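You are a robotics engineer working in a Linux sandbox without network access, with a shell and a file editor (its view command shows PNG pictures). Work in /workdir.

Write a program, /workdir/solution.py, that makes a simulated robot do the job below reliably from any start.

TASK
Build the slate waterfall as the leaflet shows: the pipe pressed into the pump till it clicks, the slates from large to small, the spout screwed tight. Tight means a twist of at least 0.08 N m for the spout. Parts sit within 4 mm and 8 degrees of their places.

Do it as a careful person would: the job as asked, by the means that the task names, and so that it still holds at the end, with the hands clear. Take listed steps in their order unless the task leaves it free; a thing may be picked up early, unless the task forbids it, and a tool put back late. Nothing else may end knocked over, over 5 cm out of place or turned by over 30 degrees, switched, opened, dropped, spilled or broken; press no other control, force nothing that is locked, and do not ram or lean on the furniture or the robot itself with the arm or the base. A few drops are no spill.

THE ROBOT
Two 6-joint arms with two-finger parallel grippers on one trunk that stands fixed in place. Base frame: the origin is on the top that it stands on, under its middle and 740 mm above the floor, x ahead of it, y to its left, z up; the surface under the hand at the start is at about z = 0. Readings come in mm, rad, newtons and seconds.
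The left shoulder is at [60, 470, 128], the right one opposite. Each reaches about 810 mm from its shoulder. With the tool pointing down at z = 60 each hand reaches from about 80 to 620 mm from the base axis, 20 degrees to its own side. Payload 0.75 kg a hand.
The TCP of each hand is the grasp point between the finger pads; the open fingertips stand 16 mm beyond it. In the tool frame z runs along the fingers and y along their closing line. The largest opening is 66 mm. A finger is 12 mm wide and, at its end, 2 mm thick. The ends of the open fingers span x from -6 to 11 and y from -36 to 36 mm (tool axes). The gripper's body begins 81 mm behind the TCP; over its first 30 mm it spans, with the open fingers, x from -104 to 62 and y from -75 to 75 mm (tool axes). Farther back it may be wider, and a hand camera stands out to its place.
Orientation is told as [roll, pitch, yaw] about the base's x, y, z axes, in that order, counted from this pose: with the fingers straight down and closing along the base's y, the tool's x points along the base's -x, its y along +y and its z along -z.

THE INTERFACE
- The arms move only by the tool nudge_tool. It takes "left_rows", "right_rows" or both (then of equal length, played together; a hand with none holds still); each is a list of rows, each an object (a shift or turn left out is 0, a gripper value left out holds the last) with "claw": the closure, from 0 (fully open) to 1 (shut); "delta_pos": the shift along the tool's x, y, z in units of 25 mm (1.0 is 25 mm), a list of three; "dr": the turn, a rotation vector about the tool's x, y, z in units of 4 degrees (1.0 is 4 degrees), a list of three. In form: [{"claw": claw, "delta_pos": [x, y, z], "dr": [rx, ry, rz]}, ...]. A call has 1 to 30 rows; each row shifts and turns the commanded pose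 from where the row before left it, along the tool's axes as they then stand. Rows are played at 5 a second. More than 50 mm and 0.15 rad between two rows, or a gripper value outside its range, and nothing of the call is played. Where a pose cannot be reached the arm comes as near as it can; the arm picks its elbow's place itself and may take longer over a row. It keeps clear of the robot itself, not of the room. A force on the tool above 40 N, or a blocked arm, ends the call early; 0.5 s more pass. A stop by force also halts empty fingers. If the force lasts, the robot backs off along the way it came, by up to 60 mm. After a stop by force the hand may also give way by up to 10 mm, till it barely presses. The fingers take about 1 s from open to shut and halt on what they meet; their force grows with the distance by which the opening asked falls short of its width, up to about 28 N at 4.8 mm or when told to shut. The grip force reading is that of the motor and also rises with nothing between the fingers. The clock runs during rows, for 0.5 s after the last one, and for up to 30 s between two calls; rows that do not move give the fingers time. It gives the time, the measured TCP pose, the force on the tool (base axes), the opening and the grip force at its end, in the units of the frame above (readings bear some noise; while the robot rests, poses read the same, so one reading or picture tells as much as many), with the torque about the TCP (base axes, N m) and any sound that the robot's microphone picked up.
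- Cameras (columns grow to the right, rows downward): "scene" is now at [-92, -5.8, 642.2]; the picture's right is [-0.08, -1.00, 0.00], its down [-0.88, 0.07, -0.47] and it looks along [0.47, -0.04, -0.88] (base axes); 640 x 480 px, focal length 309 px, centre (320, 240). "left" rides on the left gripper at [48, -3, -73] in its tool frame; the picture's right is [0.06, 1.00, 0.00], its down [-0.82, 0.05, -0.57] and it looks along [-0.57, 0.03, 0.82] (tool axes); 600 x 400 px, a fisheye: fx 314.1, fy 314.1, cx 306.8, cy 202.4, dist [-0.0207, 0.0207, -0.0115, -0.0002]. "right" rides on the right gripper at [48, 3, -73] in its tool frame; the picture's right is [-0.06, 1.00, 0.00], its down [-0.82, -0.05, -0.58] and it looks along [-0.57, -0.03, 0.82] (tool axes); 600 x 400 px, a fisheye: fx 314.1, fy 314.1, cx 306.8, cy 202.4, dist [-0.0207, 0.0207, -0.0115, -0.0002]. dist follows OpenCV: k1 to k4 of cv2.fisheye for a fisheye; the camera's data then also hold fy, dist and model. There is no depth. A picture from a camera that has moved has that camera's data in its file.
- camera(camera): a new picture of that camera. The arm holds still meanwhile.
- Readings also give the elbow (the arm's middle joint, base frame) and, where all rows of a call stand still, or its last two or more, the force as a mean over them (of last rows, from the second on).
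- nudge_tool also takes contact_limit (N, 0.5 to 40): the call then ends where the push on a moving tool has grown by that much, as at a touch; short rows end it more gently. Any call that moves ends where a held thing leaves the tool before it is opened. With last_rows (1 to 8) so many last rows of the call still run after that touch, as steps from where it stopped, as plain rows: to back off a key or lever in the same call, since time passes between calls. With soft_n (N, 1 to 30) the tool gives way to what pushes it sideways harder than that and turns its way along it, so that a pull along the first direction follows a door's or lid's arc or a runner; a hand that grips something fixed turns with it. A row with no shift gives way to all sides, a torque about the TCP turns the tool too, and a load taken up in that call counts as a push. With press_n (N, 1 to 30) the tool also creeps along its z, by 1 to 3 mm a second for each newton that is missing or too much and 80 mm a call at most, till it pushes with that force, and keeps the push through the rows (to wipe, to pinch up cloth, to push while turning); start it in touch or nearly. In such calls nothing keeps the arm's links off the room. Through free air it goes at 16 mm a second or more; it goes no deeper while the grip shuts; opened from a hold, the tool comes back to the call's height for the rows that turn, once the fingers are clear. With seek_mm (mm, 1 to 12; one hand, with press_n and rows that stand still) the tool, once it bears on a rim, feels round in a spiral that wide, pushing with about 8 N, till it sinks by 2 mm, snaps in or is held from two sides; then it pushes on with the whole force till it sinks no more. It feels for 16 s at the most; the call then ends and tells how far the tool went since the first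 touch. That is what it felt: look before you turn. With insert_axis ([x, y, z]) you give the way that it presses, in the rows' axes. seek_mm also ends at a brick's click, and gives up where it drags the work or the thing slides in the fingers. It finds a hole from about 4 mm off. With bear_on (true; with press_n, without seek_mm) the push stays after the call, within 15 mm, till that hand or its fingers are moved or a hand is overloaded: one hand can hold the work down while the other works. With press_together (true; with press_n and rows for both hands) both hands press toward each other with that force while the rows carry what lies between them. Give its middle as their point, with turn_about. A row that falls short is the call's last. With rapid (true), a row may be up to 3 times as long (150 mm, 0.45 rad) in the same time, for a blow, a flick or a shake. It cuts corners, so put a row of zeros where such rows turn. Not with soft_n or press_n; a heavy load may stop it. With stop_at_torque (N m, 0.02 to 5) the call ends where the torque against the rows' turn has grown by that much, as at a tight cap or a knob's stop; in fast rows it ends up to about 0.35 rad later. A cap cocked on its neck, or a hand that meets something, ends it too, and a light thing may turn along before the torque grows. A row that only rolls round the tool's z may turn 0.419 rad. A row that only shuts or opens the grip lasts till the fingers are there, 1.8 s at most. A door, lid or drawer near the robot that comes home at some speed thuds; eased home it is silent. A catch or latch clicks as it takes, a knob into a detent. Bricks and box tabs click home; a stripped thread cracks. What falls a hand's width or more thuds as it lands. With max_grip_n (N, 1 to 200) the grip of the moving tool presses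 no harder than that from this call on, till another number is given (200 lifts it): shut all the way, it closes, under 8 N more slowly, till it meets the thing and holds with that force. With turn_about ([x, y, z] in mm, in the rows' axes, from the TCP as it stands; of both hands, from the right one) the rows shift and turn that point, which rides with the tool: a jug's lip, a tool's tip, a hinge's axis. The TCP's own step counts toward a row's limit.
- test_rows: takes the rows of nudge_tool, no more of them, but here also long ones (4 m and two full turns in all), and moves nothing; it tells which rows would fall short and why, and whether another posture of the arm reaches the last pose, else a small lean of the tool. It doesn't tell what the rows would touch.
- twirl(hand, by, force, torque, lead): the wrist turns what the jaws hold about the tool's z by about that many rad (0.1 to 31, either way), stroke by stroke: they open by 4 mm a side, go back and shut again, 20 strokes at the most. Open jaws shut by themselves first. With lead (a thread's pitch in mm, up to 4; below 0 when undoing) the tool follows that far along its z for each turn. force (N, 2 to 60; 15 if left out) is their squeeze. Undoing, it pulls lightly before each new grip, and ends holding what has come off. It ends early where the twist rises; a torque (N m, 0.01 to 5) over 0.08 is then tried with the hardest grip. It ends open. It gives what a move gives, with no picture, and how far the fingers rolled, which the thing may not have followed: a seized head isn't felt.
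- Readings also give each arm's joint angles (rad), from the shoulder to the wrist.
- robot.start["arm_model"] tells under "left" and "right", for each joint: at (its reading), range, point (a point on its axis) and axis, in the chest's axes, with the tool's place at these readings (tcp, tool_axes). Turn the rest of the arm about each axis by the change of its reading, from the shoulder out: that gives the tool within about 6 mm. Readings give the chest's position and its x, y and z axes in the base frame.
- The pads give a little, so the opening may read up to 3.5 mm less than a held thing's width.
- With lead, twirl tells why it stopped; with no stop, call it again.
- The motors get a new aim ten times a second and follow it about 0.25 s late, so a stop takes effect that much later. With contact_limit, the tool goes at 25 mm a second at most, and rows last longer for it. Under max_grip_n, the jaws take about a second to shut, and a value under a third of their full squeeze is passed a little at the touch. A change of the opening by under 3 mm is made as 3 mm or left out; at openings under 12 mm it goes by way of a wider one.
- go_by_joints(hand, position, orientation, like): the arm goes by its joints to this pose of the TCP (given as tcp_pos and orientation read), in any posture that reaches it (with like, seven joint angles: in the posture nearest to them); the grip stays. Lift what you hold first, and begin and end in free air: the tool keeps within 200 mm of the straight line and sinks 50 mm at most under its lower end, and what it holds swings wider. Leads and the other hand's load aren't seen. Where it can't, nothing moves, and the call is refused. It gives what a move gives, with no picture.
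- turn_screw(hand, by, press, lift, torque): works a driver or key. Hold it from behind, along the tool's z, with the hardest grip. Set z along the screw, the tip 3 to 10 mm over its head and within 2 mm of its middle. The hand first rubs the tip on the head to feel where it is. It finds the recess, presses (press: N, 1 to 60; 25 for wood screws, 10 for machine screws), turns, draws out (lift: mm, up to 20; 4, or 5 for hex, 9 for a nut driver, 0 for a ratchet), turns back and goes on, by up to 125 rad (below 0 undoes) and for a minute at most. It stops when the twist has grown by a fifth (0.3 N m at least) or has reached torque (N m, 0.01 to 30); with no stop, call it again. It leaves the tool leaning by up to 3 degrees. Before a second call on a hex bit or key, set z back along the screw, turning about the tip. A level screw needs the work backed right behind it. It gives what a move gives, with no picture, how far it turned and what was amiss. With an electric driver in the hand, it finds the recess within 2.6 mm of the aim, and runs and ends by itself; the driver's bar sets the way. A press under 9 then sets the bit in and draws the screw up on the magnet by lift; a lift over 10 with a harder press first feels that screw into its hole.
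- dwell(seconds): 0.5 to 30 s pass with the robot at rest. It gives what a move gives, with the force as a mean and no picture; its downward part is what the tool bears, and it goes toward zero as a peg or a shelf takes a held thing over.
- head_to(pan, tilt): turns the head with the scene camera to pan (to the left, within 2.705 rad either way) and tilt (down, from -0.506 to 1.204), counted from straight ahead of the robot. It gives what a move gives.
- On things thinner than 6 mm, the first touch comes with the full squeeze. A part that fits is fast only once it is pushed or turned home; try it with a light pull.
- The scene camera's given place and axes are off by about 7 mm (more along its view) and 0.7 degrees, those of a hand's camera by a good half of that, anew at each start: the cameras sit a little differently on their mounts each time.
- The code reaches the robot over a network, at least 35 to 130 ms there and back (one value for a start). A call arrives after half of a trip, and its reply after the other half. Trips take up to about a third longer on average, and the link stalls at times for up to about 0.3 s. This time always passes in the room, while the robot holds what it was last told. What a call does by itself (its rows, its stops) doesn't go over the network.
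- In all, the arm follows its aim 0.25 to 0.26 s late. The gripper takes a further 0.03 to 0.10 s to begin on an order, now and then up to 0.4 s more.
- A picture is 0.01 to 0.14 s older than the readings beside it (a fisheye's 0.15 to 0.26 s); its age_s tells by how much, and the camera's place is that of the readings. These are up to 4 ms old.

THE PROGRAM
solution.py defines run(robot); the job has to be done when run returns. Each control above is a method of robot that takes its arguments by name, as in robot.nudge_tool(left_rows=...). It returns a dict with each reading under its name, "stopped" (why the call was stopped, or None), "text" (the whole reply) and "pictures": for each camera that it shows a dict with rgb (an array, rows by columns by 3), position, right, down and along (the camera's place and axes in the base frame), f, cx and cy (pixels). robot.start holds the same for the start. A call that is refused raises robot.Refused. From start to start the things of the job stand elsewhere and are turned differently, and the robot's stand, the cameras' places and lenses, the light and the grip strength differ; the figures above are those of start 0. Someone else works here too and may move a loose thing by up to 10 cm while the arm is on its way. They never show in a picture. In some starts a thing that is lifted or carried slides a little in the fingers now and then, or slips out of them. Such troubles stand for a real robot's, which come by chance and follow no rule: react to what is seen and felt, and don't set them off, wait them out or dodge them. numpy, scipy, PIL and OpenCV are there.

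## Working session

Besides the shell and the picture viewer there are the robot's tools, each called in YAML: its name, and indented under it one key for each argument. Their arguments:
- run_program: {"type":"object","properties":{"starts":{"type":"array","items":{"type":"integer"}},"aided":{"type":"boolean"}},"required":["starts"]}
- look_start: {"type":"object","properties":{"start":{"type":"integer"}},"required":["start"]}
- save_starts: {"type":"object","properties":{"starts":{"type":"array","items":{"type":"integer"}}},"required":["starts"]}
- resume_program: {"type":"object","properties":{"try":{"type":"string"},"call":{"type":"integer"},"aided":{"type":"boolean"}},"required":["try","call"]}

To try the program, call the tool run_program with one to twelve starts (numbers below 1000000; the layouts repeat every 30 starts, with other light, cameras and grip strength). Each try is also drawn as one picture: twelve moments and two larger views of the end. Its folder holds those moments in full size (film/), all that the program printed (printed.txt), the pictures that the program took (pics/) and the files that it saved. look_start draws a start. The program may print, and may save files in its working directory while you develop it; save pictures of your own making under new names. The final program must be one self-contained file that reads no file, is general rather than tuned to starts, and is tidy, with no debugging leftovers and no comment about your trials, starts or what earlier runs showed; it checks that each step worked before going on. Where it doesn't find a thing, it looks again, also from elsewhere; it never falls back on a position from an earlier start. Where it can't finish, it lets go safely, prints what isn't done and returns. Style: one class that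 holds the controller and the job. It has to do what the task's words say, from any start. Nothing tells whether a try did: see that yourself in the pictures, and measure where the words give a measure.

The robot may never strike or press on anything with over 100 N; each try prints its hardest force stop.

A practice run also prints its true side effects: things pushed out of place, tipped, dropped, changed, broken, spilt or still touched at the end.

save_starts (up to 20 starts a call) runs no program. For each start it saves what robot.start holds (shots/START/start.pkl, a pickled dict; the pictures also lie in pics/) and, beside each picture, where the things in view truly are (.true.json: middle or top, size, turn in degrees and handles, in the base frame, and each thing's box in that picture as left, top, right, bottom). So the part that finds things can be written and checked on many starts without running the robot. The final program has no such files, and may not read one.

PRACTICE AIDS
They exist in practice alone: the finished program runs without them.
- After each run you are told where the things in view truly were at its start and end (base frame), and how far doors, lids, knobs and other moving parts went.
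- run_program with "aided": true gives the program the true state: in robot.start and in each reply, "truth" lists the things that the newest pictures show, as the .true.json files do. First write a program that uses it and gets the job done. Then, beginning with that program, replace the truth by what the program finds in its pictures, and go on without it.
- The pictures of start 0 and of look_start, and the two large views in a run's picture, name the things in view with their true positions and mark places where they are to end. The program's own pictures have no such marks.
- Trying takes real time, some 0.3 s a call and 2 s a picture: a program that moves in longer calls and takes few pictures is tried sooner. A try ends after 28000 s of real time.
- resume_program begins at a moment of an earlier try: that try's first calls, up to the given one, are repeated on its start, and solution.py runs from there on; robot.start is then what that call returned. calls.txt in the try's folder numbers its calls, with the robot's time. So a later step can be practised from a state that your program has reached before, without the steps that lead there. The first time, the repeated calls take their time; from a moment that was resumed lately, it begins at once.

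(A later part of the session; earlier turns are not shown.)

```bash
cd /workdir; sed -n 1,420p src/g_job.py
```

```text
# ---------------------------------------------------------------- the job
# Trouble that a step can recover from is raised as a RuntimeError.

PARKED = {hand: backward(hand, make_pose((115, side * 665, 300), tool_axes(side * 1.3)))
          for hand, side in zip(HANDS, (1, -1))}
SCENE_PANS = (-0.4, 0.05, 0.5)
CLUTTER_HEIGHT = 70
TRAVEL_HEIGHT = 100
CALIBRATION_VIEWS = ((0, 60, 330), (0, 85, 300), (-60, 65, 300), (60, 65, 300), (0, 42, 280), (-115, 70, 280),
                     (115, 70, 280), (-85, 45, 260), (85, 45, 260), (30, 40, 380), (-30, 40, 380), (0, 70, 400),
                     (0, 35, 450), (-40, 50, 330), (40, 50, 330), (160, 65, 280))
TAP_OFFSETS = np.array([(0.5 * math.cos(2.4 * k), 0.35 * math.sin(2.4 * k), 0) for k in range(30)]) * np.sqrt(np.arange(30))[:, None]
SLIPS = [upright(x, 0, 8 + z) @ make_pose(rotation=turn(1, swing)) @ upright(0, 0, -8) for x, z, swing in (
    (0, 0, 0), (0, 5, 0), (0, -4, 0), (0, 0, 0.12), (0, 0, -0.12), (0, 0, 0.26), (0, 0, -0.26), (5, 0, 0), (-5, 0, 0))]
SWIVELS = [upright(0, 0, 0, angle) for angle in np.radians([3, -3, 6, -6, 10, -10])]
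SINKS = SLIPS[:3]
PAD = np.array([2.5, 0, 11])
PUSHES = (15, 20, 25, 30)
STROKE_LEANS = np.radians([0, 10, 18, 26, 34, 42])
STROKE_STEP = math.radians(12)
MOST_TURN = 6 * 2 * math.pi
ATTEMPTS = 7


def resists(twists):
    """Whether the last few twists, noisy as they are, show a thread that is tight."""
    return any(sum(twists[-count:]) > 0.2 + 0.06 * count for count in range(1, 6))


class Builder:
    """Drives the two arms and builds the waterfall."""

    def __init__(self, robot):
        self.robot = robot
        self.random = np.random.default_rng(0)
        self.arms = {hand: Record(calibration=np.zeros(len(CALIBRATION_SPREAD)), sightings=[], held=None, parked=False)
                     for hand in HANDS}
        self.clicked = self.tight = False
        self.basin_lost = True
        self.note(robot.start)
        for hand, arm in self.arms.items():
            arm.aim = arm.q
            arm.mount = inverse(forward(hand, arm.q)) @ make_view(robot.start["pictures"][hand]).pose
        self.leaflets, self.stands, self.hints, self.refuted, self.loose, self.built = [], [], [], [], [], []
        self.basin = self.sighted_by = self.overview = self.plan = None
        self.setbacks, self.remarks = [], []

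    # ------------------------------------------------------------ readings and moves

    def note(self, reply):
        self.clicked |= any(sound in str(reply.get("heard")) for sound in ("snap", "click"))
        for hand, arm in self.arms.items():
            axes = Rotation.from_euler("xyz", reply[f"{hand}_orientation"]).as_matrix() @ TOOL_DOWN
            coarse = np.delete(reply[f"{hand}_joint angles"], 2) * JOINT_SIGN[hand]
            fine = backward(hand, make_pose(reply[f"{hand}_tcp_pos"], axes))
            arm.q = fine if fine is not None and np.abs(fine - coarse).max() < 0.01 else coarse
            arm.opening, arm.force = reply[f"{hand}_grip_width"], np.array(reply[f"{hand}_contact_force"])
            arm.twist = -axes[:, 2] @ reply[f"{hand}_moment"]
        return reply

    def call(self, control, **arguments):
        """Uses one of the robot's controls and notes the readings that it gives."""
        try:
            return self.note(getattr(self.robot, control)(**arguments))
        except self.robot.Refused as refusal:
            raise RuntimeError(f"the robot refused {control}: {refusal}") from None

    def tool(self, hand):
        return make_pose(*true_tool(hand, self.arms[hand].q, self.arms[hand].calibration))

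    def joints_for(self, hand, pose):
        """The motor readings that truly put the tool at this pose, or None if the arm can't take it."""
        calibration = self.arms[hand].calibration
        q = backward(hand, inverse(base_error(hand, calibration)) @ pose)
        if q is None:
            return None
        q = q - joint_errors(q - calibration[:6], calibration)
        return q if self.allowed(q) else None

    @staticmethod
    def allowed(q):
        return bool(((q > JOINT_LOW) & (q < JOINT_HIGH)).all())

    def play(self, hand, path):
        """Sends the arm through a list of joint vectors, one for each row; too long a step gets more rows."""
        arm = self.arms[hand]
        poses = [forward(hand, arm.aim)]
        for before, after in zip([arm.aim, *path], path):
            step = inverse(poses[-1]) @ forward(hand, after)
            count = int(max(norm(step[:3, 3]) / 42, norm(to_rotvec(step[:3, :3])) / 0.125)) + 1
            poses += [forward(hand, q) for q in np.linspace(before, after, count + 1)[1:]]
        rows = [{"delta_pos": (step[:3, 3] / 25).tolist(), "dr": (to_rotvec(step[:3, :3]) / math.radians(4)).tolist()}
                for step in (inverse(before) @ after for before, after in zip(poses, poses[1:]))]
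        arm.parked = False
        for first in range(0, len(rows), 30):
            reply = self.call("nudge_tool", **{f"{hand}_rows": rows[first:first + 30]})
            if reply["stopped"]:
                arm.aim = arm.q
                raise RuntimeError(f"the {hand} arm was stopped: {reply['stopped']}")
        arm.aim = path[-1]

    def sweep(self, hand, corners, pace=1.0):
        """Moves smoothly through joint vectors, straight from one to the next, and comes to rest."""
        corners = np.array([self.arms[hand].q, *corners])
        fine = np.vstack([corners[:1], *(np.linspace(a, b, 12)[1:] for a, b in zip(corners, corners[1:]))])
        tcp, axes = chain(hand, fine)[2:]
        effort = np.maximum(norm(np.diff(tcp, axis=0)) / 33, norm(to_rotvec(axes[1:] @ axes[:-1].transpose(0, 2, 1))) / 0.1)
        along = np.r_[0, np.cumsum(effort + 1e-6)] / pace
        speeds = np.minimum(1, 0.35 * np.arange(1, math.ceil(along[-1]) + 4))
        speeds = np.minimum(speeds, speeds[::-1])
        marks = np.r_[0, np.cumsum(speeds) / speeds.sum()] * along[-1]
        path = np.stack([np.interp(marks, along, joint) for joint in fine.T], 1)
        aims = path[1:] + lead(hand, path[1:], way_of(np.diff(path, axis=0)))
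        self.play(hand, [*aims, aims[-1]])

    def rezero(self, hand):
        """Sets the commanded pose anew, since rows only tell steps from it."""
        aim = self.arms[hand].aim
        pose = forward(hand, aim)
        orientation = Rotation.from_matrix(pose[:3, :3] @ TOOL_DOWN).as_euler("xyz")
        self.call("go_by_joints", hand=hand, position=pose[:3, 3].tolist(), orientation=orientation.tolist(),
                  like=np.insert(aim * JOINT_SIGN[hand], 2, 0).tolist())

    def set_opening(self, hand, opening, **options):
        row = {"claw": float(np.clip(1 - opening / FULL_OPENING, 0, 1))}
        self.call("nudge_tool", **{f"{hand}_rows": [row, row]}, **options)

    def slide(self, hand, pose, pace=0.7):
        """Moves the tool along a straight line."""
        start = self.tool(hand)
        swivel = to_rotvec(pose[:3, :3] @ start[:3, :3].T)
        count = int(norm(pose[:3, 3] - start[:3, 3]) // 15) + 1
        path = [self.joints_for(hand, make_pose(start[:3, 3] + share * (pose - start)[:3, 3],
                                                from_rotvec(share * swivel) @ start[:3, :3]))
                for share in np.arange(1, count + 1) / count]
        if any(q is None for q in path):
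            raise RuntimeError(f"the {hand} arm can't reach along its line")
        self.sweep(hand, path, pace)

    def steer(self, hand, pose, point=(0, 0, 0), held_up=math.inf):
        """One small, exact step toward a pose; tells by how much `point` of the tool has missed its place.
        If that stays less than `held_up` too high, what each joint lacks trims its lead for further steps."""
        arm, goal = self.arms[hand], self.joints_for(hand, pose)
        if goal is None:
            raise RuntimeError(f"the {hand} arm can't reach its goal")
        way = way_of(goal - arm.q)
        shares = np.array([1 + way, 1 - way]) / 2
        self.play(hand, [goal + lead(hand, goal, way) + (shares * arm.trim).sum(0)])
        miss = apply(self.tool(hand), point) - apply(pose, point)
        if miss[2] < held_up:
            arm.trim += 0.35 * shares * np.clip(goal - arm.q, -0.008, 0.008)
        return miss

    def begin_steering(self, hand):
        self.rezero(hand)
        self.arms[hand].trim = np.zeros((2, 6))

    # ------------------------------------------------------------ free space

    def obstacles(self, without=()):
        things = [thing for thing in (*self.leaflets, *self.stands, *self.loose, *self.built)
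                  if not any(thing is x for x in without)]
        return FIXTURES + [box for thing in things for box in boxes_of(thing, any(thing is x for x in self.loose))]

    def clearance(self, hand, path, boxes, balls, floor=-100.0):
        """For each joint vector, how far the arm keeps from the boxes and above the floor."""
        path = np.atleast_2d(path)
        centres, radii = arm_balls(hand, path + joint_errors(path, self.arms[hand].calibration), balls)
        return np.minimum(gaps(centres, radii, boxes), centres[..., 2] - radii - floor).min(1)

    def balls(self, hand):
        arm = self.arms[hand]
        return np.vstack([hand_balls(arm.opening)] + ([balls_of(arm.held.kind, arm.held.pose)] if arm.held else []))

    def route(self, hand, goal):
        """Joint vectors to pass on the way to the goal, well clear of everything; None if there is no such way."""
        start, boxes, balls = self.arms[hand].q, self.obstacles(), self.balls(hand)
        ends = self.clearance(hand, [start, goal], boxes, balls, CLUTTER_HEIGHT)
        if ends[1] < 8:
            return None
        for attempt in range(80):
            middles = [start + (goal - start) * share for share in ([], [0.5], [0.15, 0.85])[min(attempt, 2 - attempt % 2)]]
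            lift = self.random.uniform(0, 0.6) * np.array([0, -1, 0, 0, 0.6, 0])
            corners = np.array([start, *(q + lift + self.random.normal(size=6) * attempt / 250 for q in middles), goal])
            if not self.allowed(corners[1:]):
                continue
            path = np.vstack([np.linspace(a, b, int(np.abs(b - a).max() / 0.05) + 3) for a, b in zip(corners, corners[1:])])
            along = np.r_[0, np.cumsum(norm(np.diff(chain(hand, path)[2], axis=0)))]
            needed = np.minimum(np.minimum(ends[0] - 3 + 0.15 * along, ends[1] - 3 + 0.15 * (along[-1] - along)), 28)
            if (self.clearance(hand, path, boxes, balls, CLUTTER_HEIGHT) >= needed).all():
                return corners[1:]
        return None

    def travel(self, hand, goal):
        """Takes the arm to these joint angles, the other one being parked. Tells whether there was a way."""
        if goal is None:
            return False
        corners = self.route(hand, goal)
        if corners is None:
            return False
        if goal is not PARKED[hand]:
            self.park(OTHER[hand])
        self.sweep(hand, corners, 0.85 if self.arms[hand].held else 1.0)
        if np.abs(self.arms[hand].q - goal).max() > 0.05:
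            self.rezero(hand)
        return True

    def park(self, hand):
        if not self.arms[hand].parked:
            if not self.travel(hand, PARKED[hand]):
                raise RuntimeError(f"the {hand} arm finds no way to its rest")
            self.arms[hand].parked = True

    # ------------------------------------------------------------ pictures

    def picture(self, hand):
        arm = self.arms[hand]
        self.call("dwell", seconds=0.5)
        view = make_view(self.robot.camera(camera=hand)["pictures"][hand])
        fine = backward(hand, view.pose @ inverse(arm.mount))
        arm.q = fine if fine is not None and np.abs(fine - arm.q).max() < 0.01 else arm.q
        view.hand, view.q, view.mount = hand, arm.q, arm.mount
        view.pose = true_mount(arm.mount, arm.calibration)
        for side in (1, -1):
            hide(view, (FINGER_CORNERS + (0, arm.opening / 2, 0)) * (1, side, 1), 3 if arm.sightings else 15)
        view.pose = self.tool(hand) @ view.pose
        hide_robot(view, self.arms)
        return view

    def look(self, hand, point, options):
        """A picture of a point from the first of the options (azimuth from the arm's own direction and
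        elevation in degrees, distance) that the arm can take; None if it can take none."""
        arm = self.arms[hand]
        eye = true_mount(arm.mount, arm.calibration)[:3, 3]
        outward = math.atan2(*(point - SHOULDER[hand])[1::-1])
        for azimuth, elevation, distance in options:
            heading, slope = outward + math.radians(azimuth), math.radians(elevation)
            axes = tool_axes(heading, math.radians(65) - slope)
            sight = turn(2, heading) @ (math.cos(slope), 0, -math.sin(slope))
            q = self.joints_for(hand, make_pose(point - distance * sight - axes @ eye, axes))
            if q is not None and self.clearance(hand, q, self.obstacles(), self.balls(hand), CLUTTER_HEIGHT)[0] > 22 \
                    and self.travel(hand, q):
                if arm.held is None and arm.opening < FULL_OPENING - 4:
                    self.set_opening(hand, FULL_OPENING)
                return self.picture(hand)
        return None

    def look_down(self, hand, point, distance):
        options = [(azimuth, elevation, distance + extra) for elevation in (70, 60, 80, 50, 42) for extra in (0, 50, 110)
                   for azimuth in (0, 50, -50, 100, -100, 150, -150)]
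        return self.look(hand, point, options)

    def look_aslant(self, hand, point, distance, side):
        """A picture from one side, a little different each time."""
        aside, higher = self.random.uniform(-1, 1, 2) * (7, 3)
        return self.look(hand, point, [(side * azimuth + aside, elevation + higher, distance + extra) for extra in (0, 40, 90)
                                       for elevation in (50, 42, 60, 35) for azimuth in (45, 65, 30, 90, 15, 120)])

    def screens(self, thing):
        return self.obstacles(without=[thing])[len(FIXTURES):]

    # ------------------------------------------------------------ finding things

    def survey(self):
        """Takes stock of the table with the scene camera."""
        for hand in HANDS:
            self.park(hand)
        views = []
        for pan in SCENE_PANS:
            self.call("head_to", pan=pan, tilt=1.0)
            self.call("dwell", seconds=0.5)
            views.append(make_view(self.robot.camera(camera="scene")["pictures"]["scene"]))
            hide_robot(views[-1], self.arms)
        self.overview = views[1]
        if not self.leaflets:
            for hint in sorted(gather(views, "leaflet", [(430, -1100), (620, 600)]), key=lambda hint: -hint.score):
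                if hint.score > 0.3 and all(apart(hint, other) > 400 for other in self.leaflets):
                    self.leaflets.append(hint)
        self.add_hints(views, [kind for kind in KIT if self.wanted(kind)])
        if self.basin_lost:
            self.locate_basin(max(gather(views, "basin"), key=lambda hint: hint.score, default=None))

    def locate_basin(self, hint):
        """Takes the best hint for the basin, at first or after it has been moved."""
        if hint and hint.score > 0.45:
            if self.basin is None:
                self.basin = Record(kind="basin", pose=hint.pose, step=None)
                self.built.append(self.basin)
            self.move_work(nearest_stance("basin", hint.pose, self.basin.pose))
            self.sort_hints()
        elif self.basin is None:
            raise RuntimeError("the basin wasn't found")
        self.basin_lost = False

    def lose_basin(self, trouble):
        self.basin_lost, self.sighted_by = True, None
        raise RuntimeError(trouble)

    def wanted(self, kind):
        return KIT[kind] - sum(thing.kind == kind for thing in self.built)

    def add_hints(self, views, kinds, corners=TABLE):
        for view in views:
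            for leaflet in self.leaflets:
                hide(view, apply(leaflet.pose, LEAFLET_CORNERS), 1)
        for kind in kinds:
            for hint in gather(views, kind, corners):
                if sum(old.kind == kind and apart(hint, old) < 20 for old in self.refuted) < 2:
                    self.hints.append(hint)
        self.sort_hints()

    def sort_hints(self):
        """Takes the best hints that don't contradict each other for the loose things."""
        self.loose = []
        for hint in sorted(self.hints, key=lambda hint: -hint.score):
            if hint.score > 0.45 and sum(thing.kind == hint.kind for thing in self.loose) < self.wanted(hint.kind) \
                    and not any(overlap(hint, thing) for thing in self.loose + self.built):
                self.loose.append(hint)

    def forget(self, thing, kinds=KIT):
        self.hints = [hint for hint in self.hints if hint.kind not in kinds or apart(hint, thing) > 20]
        self.sort_hints()

    def nearer_hand(self, point):
        return min(HANDS, key=lambda hand: norm(point[:2] - SHOULDER[hand][:2]))

    def find(self, kind):
        """A loose thing of this kind, confirmed from close by. Looks again, and from elsewhere, as needed."""
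        searches = self.searches(kind)
        while True:
            things = [thing for thing in self.loose if thing.kind == kind]
            if things:
                thing = max(things, key=lambda thing: thing.score)
                if self.confirm(self.nearer_hand(thing.pose[:3, 3]), thing):
                    return thing
            elif not next(searches, False):
                raise RuntimeError(f"no {kind} was found")

    def searches(self, kind):
        """Each turn of this generator looks for hints in one more way."""
        self.survey()
        yield True
        beyond = self.basin.pose[:2, 3] * (1, 1.2) + (130, 0)
        for x, y in [beyond, (130, 660), (230, 470), (230, -470), (380, 620), (400, 330), (150, 220), (150, -220),
                     (400, -250), (600, -250), (400, 0), (600, 330), (420, -500), (100, 0), (130, -640)]:
            point = np.array([min(x, 560), y, 0.0])
            self.calibrate(self.nearer_hand(point))
            view = self.look_down(self.nearer_hand(point), point, 290)
            if view:
                self.add_hints([view], [kind], np.clip([point[:2] - 220, point[:2] + 220], *TABLE))
                yield True

    def confirm(self, hand, thing):
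        """Looks at a thing from close by and corrects its pose. If it isn't there, what is there is noted instead."""
        self.calibrate(hand)
        shape = SHAPES[thing.kind]
        point, distance = apply(thing.pose, 0.6 * shape.size[2] * UP), 180 + 0.5 * max(shape.size)
        view = self.look_aslant(hand, point, distance, self.random.choice((1, -1))) if thing.kind in ("pipe", "cup") else None
        view = view or self.look_down(hand, point, distance)
        if view is None:
            raise RuntimeError(f"the {hand} hand can't get a view of the {thing.kind}")
        if self.recognise(view, thing, 22, 88):
            thing.view = view
            for other in self.loose:
                if other is not thing and apart(other, thing) < 220:
                    self.recognise(view, other, 16, 12)
            return True
        self.refuted.append(thing)
        self.forget(thing, [thing.kind])
        self.add_hints([view], [kind for kind in KIT if self.wanted(kind)],
                       np.clip([thing.pose[:2, 3] - 140, thing.pose[:2, 3] + 140], *TABLE))
        return False

    def recognise(self, view, thing, reach, swivel):
        """Corrects a thing's pose if the view shows it within `reach` mm and `swivel` degrees of that pose."""
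        shape = SHAPES[thing.kind]
        alike = likeness(beside_table(view), shape)
        turns = (0,) if shape.round else np.radians(np.arange(-swivel, swivel + 1, 4))
        pose = search(view, shape, thing.pose, reach, turns, alike=alike)
        result = fit([view], shape, pose, slide_spread(shape), screens=self.screens(thing))
        score = rate(view, thing.kind, result, alike)
        if score > 0.5:
            thing.pose, thing.score = result.pose, 1 + score
        return score > 0.5

    # ------------------------------------------------------------ calibration and the work in progress

    def sight_basin(self, view, pose, reach):
        """The best fit of the basin near this pose, in a view whose own pose is in doubt."""
        shape, results = SHAPES["basin"], []
        for share in (-0.045, -0.015, 0.015, 0.045):
            start = shifted(pose, share * (pose[:3, 3] - view.pose[:3, 3]))
            start = search(view, shape, start, reach, np.radians(np.arange(-6, 7, 2)), True)
            results.append(fit([view], shape, start, [30, 30, 15, 0.05, 0.05, 0.1], (6, 4, 3, 2, 2), self.screens(self.basin)))
        return max(results, key=lambda result: result.support)

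    def repose(self, view):
        """Gives a hand's view the pose that follows from the calibration as it now stands."""
        arm = self.arms[view.hand]
        view.pose = make_pose(*true_tool(view.hand, view.q, arm.calibration)) @ true_mount(arm.mount, arm.calibration)

    def calibrate(self, hand):
        """Finds the errors of an arm's joints and of its camera's mount from views of the basin, once."""
        arm = self.arms[hand]
        if arm.sightings:
            return
        site, views, sightings = make_site(self.basin.pose, 1.5 if self.sighted_by else 15), [], []
        arm.calibration[:] = 0
        for option in CALIBRATION_VIEWS:
            view = self.look(hand, apply(upright(*site.place), 30 * UP), [option]) if len(views) < 9 else None
            result = view and self.sight_basin(view, upright(*site.place), 30 if len(views) > 1 else 60)
            if result and result.support > 0.62 and result.seen > 0.4:
                views.append(view)
                sightings.append(make_sighting(result.matches[0], site))
                adjust(sightings, arm.calibration)
        for index, view in enumerate(views):
            self.repose(view)
            result = fit([view], SHAPES["basin"], upright(*site.place), [5, 5, 5, 0.02, 0.02, 0.02], (4, 3, 2, 2), self.screens(self.basin))
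```

```bash
cd /workdir; sed -n 420,760p src/g_job.py
```

```text
            result = fit([view], SHAPES["basin"], upright(*site.place), [5, 5, 5, 0.02, 0.02, 0.02], (4, 3, 2, 2), self.screens(self.basin))
            if result.support > 0.62:
                sightings[index] = make_sighting(result.matches[0], site)
        while len(sightings) >= 6:
            errors = adjust(sightings, arm.calibration)
            if max(errors) < 0.7:
                arm.sightings = sightings
                if self.sighted_by is None:
                    self.move_work(upright(*site.place))
                return
            del sightings[np.argmax(errors)]
        arm.calibration[:] = 0
        self.lose_basin(f"the {hand} hand's views of the basin don't agree")

    def move_work(self, pose):
        """Gives the basin a new pose, and all that is built in it."""
        change = pose @ inverse(self.basin.pose)
        for thing in self.built:
            thing.pose = pose if thing is self.basin else change @ thing.pose

    def part(self, kind):
        return next((thing for thing in self.built if thing.kind == kind), None)

    def inspect(self, hand):
        """Two views of the work from different sides. They update the basin, the calibration and the pipe."""
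        self.calibrate(hand)
        arm, shape, pipe = self.arms[hand], SHAPES["basin"], self.part("pipe")
        point, distance = (apply(self.basin.pose, 130 * UP), 215) if pipe else (apply(self.basin.pose, 35 * UP), 210)
        views = []
        for side in (1, -1):
            view = self.look_aslant(hand, point, distance, side)
            if view is None:
                raise RuntimeError(f"the {hand} hand can't get a view of the basin")
            views.append(view)
        starts = [self.basin.pose, *(search(view, shape, self.basin.pose, 12, np.radians([-2, -1, 0, 1, 2])) for view in views)]
        self.move_work(max((fit(views, shape, start, slide_spread(shape), screens=self.screens(self.basin)) for start in starts),
                           key=lambda result: result.support).pose)
        site = make_site(self.basin.pose)
        results = [fit([view], shape, self.basin.pose, [2, 2, 2, 0.01, 0.01, 0.01], screens=self.screens(self.basin))
                   for view in views]
        if min(result.support for result in results) < 0.55:
            self.lose_basin("the basin isn't where it was")
        arm.sightings += [make_sighting(result.matches[0], site) for result in results]
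        adjust(arm.sightings, arm.calibration)
        self.move_work(upright(*site.place))
        for view in views:
            self.repose(view)
        self.sighted_by = hand
        for thing in self.built[1:]:
            if thing is self.built[-1] or thing.kind in ("pipe", "deck") or thing.kind == "pump" and not pipe:
                self.measure(views, thing)

    def measure(self, views, thing):
        """Fits a built part, starting from its place, and notes whether it is seen there."""
        shape = SHAPES.get(f"built {thing.kind}", SHAPES[thing.kind])
        goal = nearest_stance(thing.kind, self.goal(thing.step), thing.pose)
        spread = [0.7, 0.7, 0.7, 0.03, 0.03, 0] if thing.kind == "pipe" else [2, 2, 2, 0.02, 0.02, 0 if shape.round else 0.08]
        starts = [goal, shifted(goal, (thing.step.rest - goal[2, 3]) * UP)] if thing.kind == "spout" else [goal]
        result = max((fit(views, shape, start, spread, (6, 4, 3, 2, 2), self.screens(thing)) for start in starts),
                     key=lambda result: result.support)
        thing.seen, thing.view = result.support > 0.45, views[0]
        thing.pose = result.pose if thing.seen else starts[-1]

    # ------------------------------------------------------------ choosing a grip

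    def opening_for(self, hand, path, grip, boxes):
        """How wide the fingers may open round a part along this path, and how far the arm then keeps from the boxes."""
        for spare in (16, 11, 7):
            opening = min(grip.width + spare, FULL_OPENING)
            gap = self.clearance(hand, path, boxes, hand_balls(opening)).min()
            if gap > 3 or gap < -5:
                break
        return opening, gap

    def shaft(self, hand, tool, height):
        """The joint vectors from just under this pose of the tool up by `height`; None if the arm can't take them."""
        path = [self.joints_for(hand, shifted(tool, rise * UP)) for rise in np.linspace(-3, height, 4)]
        return None if any(q is None for q in path) else np.array(path)

    def access(self, hand, kind, pose, grip, top, boxes, carried=True):
        """The cost of coming straight down from height `top` to a part at `pose`; infinite if that can't be done."""
        path = self.shaft(hand, pose @ grip.pose, top - pose[2, 3])
        if path is None:
            return math.inf
        opening, gap = self.opening_for(hand, path, grip, boxes)
        balls = np.vstack([hand_balls(opening), balls_of(kind, inverse(grip.pose))]) if carried else hand_balls(opening)
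        if gap < 0.5 or self.clearance(hand, path[-1], boxes, balls)[0] < 10:
            return math.inf
        strain = max(0, 0.9 - path[:, 2].min()) * 3 + max(0, 0.55 - path[:, 4].min()) * 4 + norm(path[0, [3, 5]] * (0.35, 0.18))
        cramp = max(0, 5 - self.clearance(hand, path, SHOULDER_DOMES, hand_balls(opening)).min())
        return 10 / (gap + 1.5) + 8 / (opening - grip.width) - 0.5 + strain + min(cramp, 3) + 0.15 * cramp

    def best_pick(self, hand, thing, grip):
        """The cheapest (cost, stance) for taking a loose thing with this grip."""
        boxes = self.obstacles(without=[thing])
        return min(((self.access(hand, thing.kind, pose, grip, TRAVEL_HEIGHT, boxes) + self.crowding(thing, pose, grip), pose)
                    for pose in stances(thing.kind, thing.pose)), key=lambda option: option[0])

    def crowding(self, thing, pose, grip):
        """A cost for things of any kind that show where the fingers would come down."""
        view = getattr(thing, "view", None)
        if view is None or HOLDS[thing.kind].tip > 60 or thing.kind == "deck":
            return 0.0
        if not hasattr(view, "clutter"):
            view.clutter = clutter(view)
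        spots = np.array([(x, side * (grip.width / 2 + y), 10) for x in (-8, 2, 12) for y in (8, 14, 20) for side in (1, -1)])
        return 10 * sample(view.clutter, pixels(view, apply(pose @ grip.pose, spots) * (1, 1, 0) + 5 * UP)).mean()

    def best_place(self, hand, step, grip, pose=None, top=None):
        """The cheapest (cost, stance) for setting a part in its place with this grip, or for gripping it at `pose`."""
        boxes, carried, top = self.surroundings(step), pose is None, top or self.hover_height(step)
        pose = shifted(self.goal(step), (step.rest - step.place[2, 3]) * UP) if carried else pose
        return min(((self.access(hand, step.kind, stance, grip, top, boxes, carried), stance)
                    for stance in stances(step.kind, pose)), key=lambda option: option[0])

    def surroundings(self, step):
        """What the hand has to keep clear of at a part's place."""
        beside = ("basin", "cup") if step.kind in ("pipe", "spout") else ("basin", "cup", "pipe")
        return self.obstacles(without=[thing for thing in self.built if thing.kind not in beside or thing.step is step])

    @staticmethod
    def hover_height(step):
        return PIPE_TOP + 25 if step.guide == "pipe" else TRAVEL_HEIGHT + 20 * (step.kind == "cup")

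    def goal(self, step):
        """Where a part is to end: over the middle of its guide, and turned with the basin."""
        base = self.part("deck").pose if step.guide == "deck" else self.basin.pose
        goal = upright(*base[:2, 3], 0, yaw_of(base)) @ step.place
        if step.guide == "pump":
            pump = self.part("pump").pose
            goal = upright(*apply(pump, 34 * UP)[:2], goal[2, 3], yaw_of(pump))
        return self.on_pipe(goal) if step.guide == "pipe" else goal

    def on_pipe(self, pose):
        """The pose, shifted sideways onto the pipe's axis."""
        pipe = self.part("pipe").pose
        along = np.clip((pose[2, 3] + 5 - pipe[2, 3]) / pipe[2, 2], 0, 158)
        return make_pose(np.r_[apply(pipe, along * UP)[:2], pose[2, 3]], pose[:3, :3])

    def cheapest(self, hold, pick, place=lambda hand, grip: (0, None)):
        """The best hand and grip, given what the pick and the placing cost with each; None if none will do.
        Hands and leans that have had trouble in this step count as dearer."""
        best = None
        for hand, heading, lean in itertools.product(HANDS, HOLDS[hold].widths, HOLDS[hold].leans):
            grip = make_grip(hold, heading, lean)
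            bias = abs(lean - HOLDS[hold].leans[0]) / 40 + 0.3 * (hand != self.sighted_by)
            bias += sum(0.4 + 0.6 * (plan.grip.lean == lean) for plan in self.setbacks if plan and plan.hand == hand)
            pick_cost, start = pick(hand, grip)
            if pick_cost + bias < (best.cost if best else math.inf):
                place_cost, end = place(hand, grip)
                if pick_cost + place_cost + bias < (best.cost if best else math.inf):
                    best = Record(cost=pick_cost + place_cost + bias, hand=hand, grip=grip, start=start, end=end)
        return best

    def plan_direct(self, thing, step):
        return self.cheapest(thing.kind, lambda hand, grip: self.best_pick(hand, thing, grip),
                             lambda hand, grip: self.best_place(hand, step, grip))

    def free_spots(self, thing):
        """Places on the table that are clear of everything and near to both arms, the best first."""
        shape, boxes = SHAPES[thing.kind], self.obstacles(without=[thing])
        radius = math.hypot(*shape.size[:2]) / 2
        spots = table_grid(25, [(75, -325), (450, 326)])
        room = gaps(spots + 12 * UP, radius, boxes + [make_box(self.basin.pose, SHAPES["basin"].size)])
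        reach = np.max([norm(spots[:, :2] - SHOULDER[hand][:2]) for hand in HANDS], axis=0)
        strewn = sample(blur(clutter(self.overview), 0.25 * radius + 3), pixels(self.overview, spots))
        merit = np.where(room > 20, np.minimum(room, 70) - 0.3 * reach - 150 * strewn, -math.inf)
        for _ in range(8):
            if merit.max() > -math.inf:
                spot = spots[merit.argmax()]
                merit[norm(spots - spot) < 70] = -math.inf
                yield [Record(kind=thing.kind, pose=upright(*spot, yaw))
                       for yaw in ((0,) if shape.round else np.radians([0, 45, 90, 135]))]

    def plan_relay(self, thing, step):
        """A move to a free spot on the table from which the thing can be taken to its place."""
        def pick(hand, grip):
            return self.best_pick(hand, thing, grip)

        best, hold = None, thing.kind
        if hold in SLATES and self.cheapest(hold, pick) is None:
            hold += " askew"
        for spot in self.free_spots(thing) if hold != "pipe" and self.cheapest(hold, pick) else ():
            for there in spot:
                first = self.cheapest(hold, pick, lambda hand, grip: self.best_pick(hand, there, grip))
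                second = first and self.plan_direct(there, step)
                if second and (best is None or first.cost + second.cost < best.cost):
                    best, best.cost = first, first.cost + second.cost
            if best and best.cost < 6:
                break
        return best

    # ------------------------------------------------------------ taking hold

    def approach(self, thing, plan, top):
        """Brings the open fingers down round a thing, from where it would hang at height `top`. Returns its stance."""
        hand, grip, shape = plan.hand, plan.grip, SHAPES[thing.kind]
        self.plan, stance = plan, inverse(thing.pose) @ plan.start
        if not self.travel(hand, self.joints_for(hand, shifted(plan.start @ grip.pose, (top - plan.start[2, 3]) * UP))):
            raise RuntimeError(f"the {hand} arm finds no way to the {thing.kind}")
        self.slide(hand, shifted(plan.start @ grip.pose, 52 * UP))
        self.begin_steering(hand)
        wobble = 0.02 * (thing.kind == "pipe")
        spread = [3, 3, 1.5, wobble, wobble, 0 if shape.round else 0.05]
        result = fit([thing.view, self.picture(hand)], shape, thing.pose, spread, (6, 4, 3, 2, 2), self.screens(thing))
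        if result.matches[1].agree.sum() < 0.35 * len(result.matches[1].agree):
            raise RuntimeError(f"the {thing.kind} isn't where it was")
        thing.pose = result.pose
        self.open_round(hand, thing.pose @ stance @ grip.pose, grip, thing)
        for rise in (40, 30, 22, 15, 9, 4, 0):
            miss = self.steer(hand, shifted(thing.pose @ stance @ grip.pose, rise * UP), PAD)
            if miss[2] > 4 and self.arms[hand].force[2] > 7:
                raise RuntimeError(f"the fingers met something on their way to the {thing.kind}")
        return thing.pose @ stance

    def open_round(self, hand, tool, grip, thing):
        """Opens the fingers as wide as is safe round a thing, for the tool at this pose and above it."""
        step, path = getattr(thing, "step", None), self.shaft(hand, tool, 50)
        boxes = self.surroundings(step) if step else self.obstacles(without=[thing])
        self.set_opening(hand, self.opening_for(hand, self.arms[hand].q if path is None else path, grip, boxes)[0])

    def shut(self, hand, grip, kind):
        self.set_opening(hand, 0, max_grip_n=grip.squeeze)
        self.call("dwell", seconds=0.7)
        if not grip.narrowest - 7 < self.arms[hand].opening < grip.width + 4:
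            raise RuntimeError(f"the fingers didn't get the {kind}")

    def pick(self, thing, plan, top=TRAVEL_HEIGHT):
        """Takes a thing and lifts it to height `top`."""
        hand, arm = plan.hand, self.arms[plan.hand]
        stance = self.approach(thing, plan, max(top, thing.pose[2, 3] + 52))
        self.shut(hand, plan.grip, thing.kind)
        arm.held = Record(kind=thing.kind, pose=inverse(self.tool(hand)) @ stance, width=arm.opening, grip=plan.grip,
                          support=None)
        arm.held.pose[1, 3] = 0
        if thing.kind == "pipe":
            self.clicked = False
            self.stands = [Record(kind="stand", pose=upright(*stance[:2, 3], 0, yaw_of(stance)))]
        self.built = [other for other in self.built if other is not thing]
        self.forget(thing)
        self.rise(hand, top - thing.pose[2, 3])
        self.check_hold(hand)

    def plan_regrip(self, thing, hold, top, **placing):
        """A plan for gripping a part that is built in, with a hand that has inspected it."""
        def pick(hand, grip):
            return self.best_place(hand, thing.step, grip, thing.pose, top)

        plan = self.cheapest(hold, pick, **placing)
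        if plan is None:
            raise RuntimeError(f"no hand can reach the {thing.kind} in its place")
        if plan.hand != self.sighted_by:
            self.inspect(plan.hand)
            plan.start = nearest_stance(thing.kind, thing.pose, plan.start)
        return plan

    def check_hold(self, hand, slips=SLIPS):
        """Sees that the part is still in the fingers, and how it lies there: it may have slid, or swung between them."""
        arm = self.arms[hand]
        held, shape = arm.held, SHAPES.get(f"held {arm.held.kind}", SHAPES[arm.held.kind])
        view = self.picture(hand)
        if arm.opening < held.width - 5:
            raise RuntimeError(f"the {held.kind} has slipped out of the fingers")
        tool, screens = self.tool(hand), self.screens(None)

        def fitted(pose, looseness=1.0, reaches=(10, 7, 5, 3, 2, 2)):
            spread = np.array([0.2 if held.kind == "pipe" else 2, 2, 2, 0.05, 0.05, 0 if shape.round else 0.05]) * looseness
            return fit([view], shape, tool @ pose, spread, reaches, screens)

        best = fitted(held.pose) if held.support is None else fitted(held.pose, 0.03, (2, 2))
        usual = held.support or 0.75
        starts = [slip @ held.pose for slip in slips] + [held.pose @ swivel for swivel in SWIVELS if held.kind == "deck"]
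        for start in starts if best.support < usual - 0.15 else ():
            result = fitted(start)
            if result.support > max(best.support + 0.08, usual - 0.15) and result.seen > 0.6 * best.seen:
                best = result
        if best.support > usual - 0.2:
            held.pose, held.support = inverse(tool) @ best.pose, min(best.support, 0.9)
        return view

    def held_pose(self, hand):
        return self.tool(hand) @ self.arms[hand].held.pose

    def rise(self, hand, height):
        self.slide(hand, shifted(self.tool(hand), height * UP))

    def let_go(self, hand, thing, top):
        """Opens the fingers a little and draws the hand straight up, till it is as if the thing hung at `top`."""
        arm, height = self.arms[hand], self.held_pose(hand)[2, 3]
        self.open_round(hand, self.tool(hand), arm.held.grip, thing)
        arm.held = None
        self.rise(hand, top - height)

    # ------------------------------------------------------------ setting down

    def carry(self, hand, pose):
        arm = self.arms[hand]
        if not self.travel(hand, self.joints_for(hand, pose @ inverse(arm.held.pose))):
            raise RuntimeError(f"the {hand} arm finds no way with the {arm.held.kind}")
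        self.begin_steering(hand)
        return self.check_hold(hand)

    def check_guide(self, hand, view, guide):
        """Sees that the basin is still there, and corrects the pose of what the held part is to go on or into,
        if enough of them shows past that part."""
        held = boxes_of(Record(kind=self.arms[hand].held.kind, pose=self.held_pose(hand)))
        for thing in self.basin, guide:
            shape = SHAPES[thing.kind]
            spread = [1, 1, 0.5, 0, 0, 0 if shape.round else 0.01]
            result = fit([view], shape, thing.pose, spread, (6, 4, 3, 2, 2), self.screens(thing) + held)
            if len(result.matches[0].agree) > 60 and result.support < 0.15 and thing is self.basin:
                self.lose_basin("the basin has been moved")
            if len(result.matches[0].agree) > 25 and result.support > 0.55 and thing is guide:
                guide.pose = result.pose

    def steer_held(self, hand, pose, held_up=math.inf):
        held = self.arms[hand].held
        return self.steer(hand, pose @ inverse(held.pose), held.pose[:3, 3], held_up)

    def lower(self, hand, course, heights):
        """Lowers the held part through these heights along `course`, which gives its pose at each.
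        Tells whether it has come to bear on something."""
        arm, least = self.arms[hand], math.inf
        for height in heights:
            least = min(least + 0.5, arm.force[2])
            behind = self.steer_held(hand, course(height))[2]
            if behind > (2.2 if arm.force[2] > least + 5 else 3.6):
                return True
        return False

    def enter(self, hand, course, step):
        """Taps the held part lightly on its guide's opening, a little aside each time, till it sinks in."""
        ledge = step.entry
        for offset in TAP_OFFSETS @ turn(2, yaw_of(self.tool(hand))).T:
            for rise in (5, 2):
                self.steer_held(hand, shifted(course(ledge + rise), offset))
            for depth, needed in ((2, 0.8), (4.5, 2.2), (7, 3.5)):
                self.steer_held(hand, shifted(course(ledge - depth), offset), held_up=1.2)
                height = self.held_pose(hand)[2, 3]
                if height < max(ledge - 3.5, step.rest + 1.5):
                    return True
```

```bash
cd /workdir; sed -n 760,1060p src/g_job.py
```

```text
                    return True
                if height > ledge - needed:
                    break
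            ledge = np.clip(height, step.entry - 2.5, step.entry + 2.5)
        return False

    def insert(self, hand, step, goal):
        """Takes the held part from just over its guide down till it bears on its seat. Tells whether it got there."""
        def course(height):
            pose = shifted(goal, (height - goal[2, 3]) * UP)
            return self.on_pipe(pose) if step.guide == "pipe" else pose

        if self.lower(hand, course, step.entry + np.array([24, 18, 13, 9, 6])) or not self.enter(hand, course, step):
            return False
        heights = np.r_[np.arange(step.entry - 12, step.rest + 3, -5), step.rest + np.array([1, -2, -5, -8])]
        borne = self.lower(hand, course, heights[heights < self.held_pose(hand)[2, 3]])
        if step.kind == "deck" and not self.seated(hand, step):
            borne = self.ease_in(hand, step, nearest_stance("deck", self.basin.pose @ step.place, goal))
        if not self.seated(hand, step):
            self.check_hold(hand, SINKS)
        return borne and self.seated(hand, step) or step.kind == "pipe" and self.clicked

    def seated(self, hand, step):
        pose = self.held_pose(hand)
        return step.place[2, 3] - 3 < pose[2, 3] < step.rest + 2.5 and tilt_of(pose) < 0.06

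    def ease_in(self, hand, step, goal):
        """Lifts the deck off the basin's rim and lowers it again, a little aside and turned each time, till it is in."""
        for count, offset in enumerate(TAP_OFFSETS[:12]):
            pose = goal @ upright(*offset[:2], -goal[2, 3], 0.004 * math.sqrt(count) * math.sin(1.7 * count))
            self.steer_held(hand, shifted(pose, (step.rest + 19) * UP))
            if count % 4 == 0:
                self.check_hold(hand)
            if self.lower(hand, lambda height: shifted(pose, height * UP), step.rest + np.array([15, 12, 9, 6, 3, 0, -3, -6])) \
                    and self.seated(hand, step):
                return True
        return False

    def place(self, hand, step):
        """Sets the held part in its place and lets go of it."""
        arm, top = self.arms[hand], self.hover_height(step)
        goal = self.best_place(hand, step, arm.held.grip)[1]
        view = self.carry(hand, shifted(goal, (top - goal[2, 3]) * UP))
        for attempt in range(3):
            if self.held_pose(hand)[2, 3] > step.entry + 45 or attempt:
                self.slide(hand, shifted(goal, (step.entry + 30 - goal[2, 3]) * UP) @ inverse(arm.held.pose))
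                view = self.check_hold(hand)
            self.check_guide(hand, view, self.part(step.guide))
            goal = nearest_stance(step.kind, self.goal(step), goal)
            if self.insert(hand, step, goal):
                self.built.append(Record(kind=step.kind, pose=goal, step=step))
                self.sort_hints()
                self.let_go(hand, self.built[-1], top)
                return
            self.rise(hand, step.entry + 30 - self.held_pose(hand)[2, 3])
            self.begin_steering(hand)
        raise RuntimeError(f"the {step.kind} doesn't go into its place")

    def put_down(self, hand, pose):
        """Sets the held part on the table, or the pipe into its stand, where it becomes a loose thing."""
        def course(height):
            return shifted(pose, height * UP)

        held = self.arms[hand].held
        self.carry(hand, course(TRAVEL_HEIGHT))
        self.slide(hand, course(60 if held.kind == "pipe" else 30) @ inverse(held.pose))
        if held.kind != "pipe":
            self.lower(hand, course, [20, 12, 6, 2, -1, -4, -7])
        elif self.insert(hand, INTO_STAND, pose):
            self.stands = []
        else:
            raise RuntimeError("the pipe doesn't go back into its stand")
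        there = self.held_pose(hand)
        if there[2, 3] > 12:
            raise RuntimeError(f"something is in the way of the {held.kind}")
        self.hints.append(Record(kind=held.kind, pose=upright(*there[:2, 3], 5 * (held.kind == "pipe"), yaw_of(there)), score=2.0))
        self.sort_hints()
        self.let_go(hand, self.hints[-1], TRAVEL_HEIGHT)

    def set_aside(self, hand):
        """Frees a hand of what it holds."""
        held = self.arms[hand].held
        if held.kind == "pipe":
            return self.put_down(hand, self.stands[0].pose)
        options = [self.best_pick(hand, there, held.grip) for spot in self.free_spots(held) for there in spot]
        cost, pose = min(options, key=lambda option: option[0] + self.random.uniform(), default=(math.inf, None))
        if cost == math.inf:
            raise RuntimeError(f"there is no room to put the {held.kind} down")
        self.put_down(hand, pose)

    # ------------------------------------------------------------ the pipe's click and the spout's thread

    def press_home(self, pipe):
        """Takes the pipe by its stud, so that the fingertips bear on its shoulder, and pushes, harder each time,
        till it clicks."""
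        top = pipe.pose[2, 3] + 60
        plan = self.plan_regrip(pipe, "stud", top)
        hand, arm = plan.hand, self.arms[plan.hand]
        self.approach(pipe, plan, top)
        self.shut(hand, plan.grip, "pipe")
        rest = arm.q
        for force in PUSHES:
            if not self.clicked:
                give = force * thrust(hand, rest, PAD)
                firm, slack = rest + lead(hand, rest, way_of(give)) + give, rest + lead(hand, rest)
                self.play(hand, [*np.linspace(arm.aim, firm, 6)[1:], firm, firm, firm, *np.linspace(firm, slack, 4)[1:]])
        self.set_opening(hand, plan.grip.width + 16)
        self.rise(hand, 60)

    def plan_stroke(self, hand, axis):
        """The cost and the tool poses, a step apart, of a stroke that turns the spout in, with the fingers
        as upright as the arm's reach allows while its elbow stays bent."""
        outward = math.atan2(*(axis - SHOULDER[hand][:2])[::-1])
        boxes, balls = FIXTURES + [box for leaflet in self.leaflets for box in boxes_of(leaflet)], hand_balls(41)
        for bend, lean, steps in itertools.product((0.75, 0.55, 0.35), STROKE_LEANS, (10, 8, 6, 5, 4)):
            height = PIPE_SHOULDER + 3.3 + 5 * math.cos(lean) + 6 * math.sin(lean)
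            poses = [make_pose((*axis, height), tool_axes(outward - k * STROKE_STEP, lean))
                     @ upright(-5 * math.sin(lean), 0, -11) for k in range(-steps, steps + 1)]
            path = [self.joints_for(hand, shifted(pose, rise * UP)) for pose in poses for rise in (0, 8)]
            if all(q is not None and q[2] > bend for q in path) and self.clearance(hand, path, boxes, balls).min() > 8:
                return 10 * (lean + 1 - bend), poses
        return math.inf, None

    def swing(self, hand, poses):
        """Takes the open fingers round the spout through these poses, a little raised."""
        self.sweep(hand, [self.joints_for(hand, shifted(pose, 4 * UP)) for pose in poses], 1.2)

    def stroke(self, hand, poses, grip=None, friction=0.0):
        """Steps through the poses with open fingers, or with the spout in the grip till it resists.
        Gives the twist at each step."""
        held_up = -math.inf if grip else math.inf
        for rise in (2, 0):
            self.steer(hand, shifted(poses[0], rise * UP), PAD, held_up)
        if grip:
            self.shut(hand, grip, "spout")
        twists = []
        for pose in poses[1:]:
            miss = self.steer(hand, pose, PAD, held_up)
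            twists.append(self.arms[hand].twist - friction)
            if grip and (resists(twists) or norm(miss[:2]) > 2.5):
                break
        if grip:
            self.set_opening(hand, grip.width + 16)
        return twists

    def tighten(self, spout):
        """Screws the spout down stroke by stroke, which also sets the pipe upright. The wrist's own friction is
        felt first, with open fingers. The spout is tight when a fresh grip meets the full twist at once."""
        top = spout.pose[2, 3] + 52
        costs = {hand: self.plan_stroke(hand, self.basin.pose[:2, 3])[0] for hand in HANDS}
        plan = self.plan_regrip(spout, "spout", top, place=lambda hand, grip: (costs[hand], None))
        hand, grip = plan.hand, plan.grip
        entry = self.approach(spout, plan, top) @ grip.pose
        aside = spout.pose[:2, 3] - self.basin.pose[:2, 3]
        poses = self.plan_stroke(hand, self.basin.pose[:2, 3] + aside / max(1, norm(aside)))[1]
        if poses is None:
            raise RuntimeError("the spout is too far away to be turned")
        middle = len(poses) // 2
        self.slide(hand, shifted(poses[middle], 4 * UP), 0.4)
        self.swing(hand, poses[middle::-1])
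        twists = self.stroke(hand, poses)
        friction, self.tight = np.median(twists), False
        for _ in range(math.ceil(MOST_TURN / STROKE_STEP / len(twists))):
            self.swing(hand, poses[len(twists)::-1])
            twists = self.stroke(hand, poses, grip, friction)
            if len(twists) <= 5 and resists(twists):
                self.tight = True
                break
        self.swing(hand, [poses[k] for k in np.linspace(len(twists), middle, len(poses)).round().astype(int)])
        self.slide(hand, shifted(entry, 4 * UP), 0.4)
        self.rise(hand, 50)

    # ------------------------------------------------------------ the steps

    def fetch(self, step):
        """Takes the step's part in a hand that can place it, by way of a spot on the table if need be."""
        for _ in range(5):
            thing = self.find(step.kind)
            plan = self.plan_direct(thing, step)
            direct = plan is not None and plan.cost < 7
            if not direct:
                relay = self.plan_relay(thing, step)
                direct = plan is not None and (relay is None or plan.cost < relay.cost + 2)
                plan = plan if direct else relay
            if plan is None:
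                raise RuntimeError(f"no hand can take the {step.kind} to its place")
            if direct and self.sighted_by != plan.hand:
                self.inspect(plan.hand)
            if thing.view.hand != plan.hand and not self.confirm(plan.hand, thing):
                continue
            plan.start = self.best_pick(plan.hand, thing, plan.grip)[1]
            self.pick(thing, plan)
            if direct:
                return plan.hand
            self.put_down(plan.hand, plan.end)
        raise RuntimeError(f"the {step.kind} can't be brought to a hand")

    def review(self):
        """Inspects the part that was built in last, twice if need be. Tells what is amiss with it, or None."""
        thing = self.built[-1]
        for _ in range(2):
            self.inspect(self.sighted_by or self.nearer_hand(self.basin.pose[:3, 3]))
            miss = inverse(nearest_stance(thing.kind, self.goal(thing.step), thing.pose)) @ thing.pose
            proud = thing.step.rest - thing.step.place[2, 3] if thing.kind == "spout" and not self.tight else 0
            turned = abs(yaw_of(miss)) > 0.085 and not SHAPES[thing.kind].round
            if thing.seen and norm(miss[:2, 3]) < 3.5 and miss[2, 3] < proud + 3 and not turned:
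                return None
        return "sits off its place" if thing.seen else "isn't seen in its place"

    def complete(self, step):
        """Does what is left to do of a step."""
        if self.built[-1].step is not step:
            self.place(self.fetch(step), step)
        thing, fault = self.built[-1], self.review()
        if fault and thing.seen and step.kind not in ("pipe", "spout"):
            top = self.hover_height(step)
            plan = self.plan_regrip(thing, step.kind, max(top, thing.pose[2, 3] + 52),
                                    place=lambda hand, grip: self.best_place(hand, step, grip))
            self.pick(thing, plan, top)
            self.place(plan.hand, step)
            fault = self.review()
        if step.kind == "pipe" and not self.clicked:
            self.press_home(thing)
            if not self.clicked:
                raise RuntimeError("the pipe hasn't clicked")
            fault = self.review()
        if step.kind == "spout" and not self.tight:
            self.tighten(thing)
            if not self.tight:
                raise RuntimeError("the spout isn't tight")
            fault = self.review()
        if fault:
            self.remarks.append(f"the {step.kind} {fault}")

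    def recover(self):
        """Brings the hands up into free air and frees them. A part that has left the fingers is looked for below them."""
        self.refuted = []
        for hand, arm in self.arms.items():
            if arm.held and arm.opening < arm.held.width - 5:
                self.hints.append(Record(kind=arm.held.kind, pose=upright(*self.held_pose(hand)[:2, 3]), score=3.0))
                self.sort_hints()
                arm.held = None
            if not arm.parked:
                if arm.held is None:
                    self.set_opening(hand, arm.opening + 12)
                for _ in range(8):
                    if self.clearance(hand, arm.q, self.screens(None), self.balls(hand), CLUTTER_HEIGHT)[0] < 12:
                        self.rise(hand, 30)
                self.rezero(hand)
        if self.basin_lost:
            self.survey()
        for hand, arm in self.arms.items():
            if arm.held:
                self.set_aside(hand)
                self.sighted_by = None

    def persist(self, action, *arguments):
        """Does something, and after trouble tries again, a few times."""
        self.setbacks = []
        for attempt in range(ATTEMPTS):
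            try:
                if attempt:
                    self.recover()
                return action(*arguments)
            except RuntimeError:
                self.setbacks.append(self.plan)
                if attempt == ATTEMPTS - 1:
                    raise

    def begin(self):
        if self.basin_lost:
            self.survey()
        self.inspect(self.nearer_hand(self.basin.pose[:3, 3]))

    def withdraw(self):
        for hand in HANDS:
            self.park(hand)

    def build(self):
        """Does the leaflet's steps in their order, takes the hands clear and tells what isn't done."""
        left = list(STEPS)
        try:
            self.persist(self.begin)
            while left:
                self.persist(self.complete, left[0])
                left.pop(0)
        except RuntimeError as trouble:
            self.remarks.append(f"{trouble}; not done: {', '.join(step.kind for step in left)}")
        try:
            self.basin_lost = False
            if left:
                self.persist(self.recover)
            self.persist(self.withdraw)
        except RuntimeError as trouble:
            self.remarks.append(f"the hands aren't clear: {trouble}")
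        print("\n".join(self.remarks) or "The waterfall is built.")


def run(robot):
    Builder(robot).build()
```

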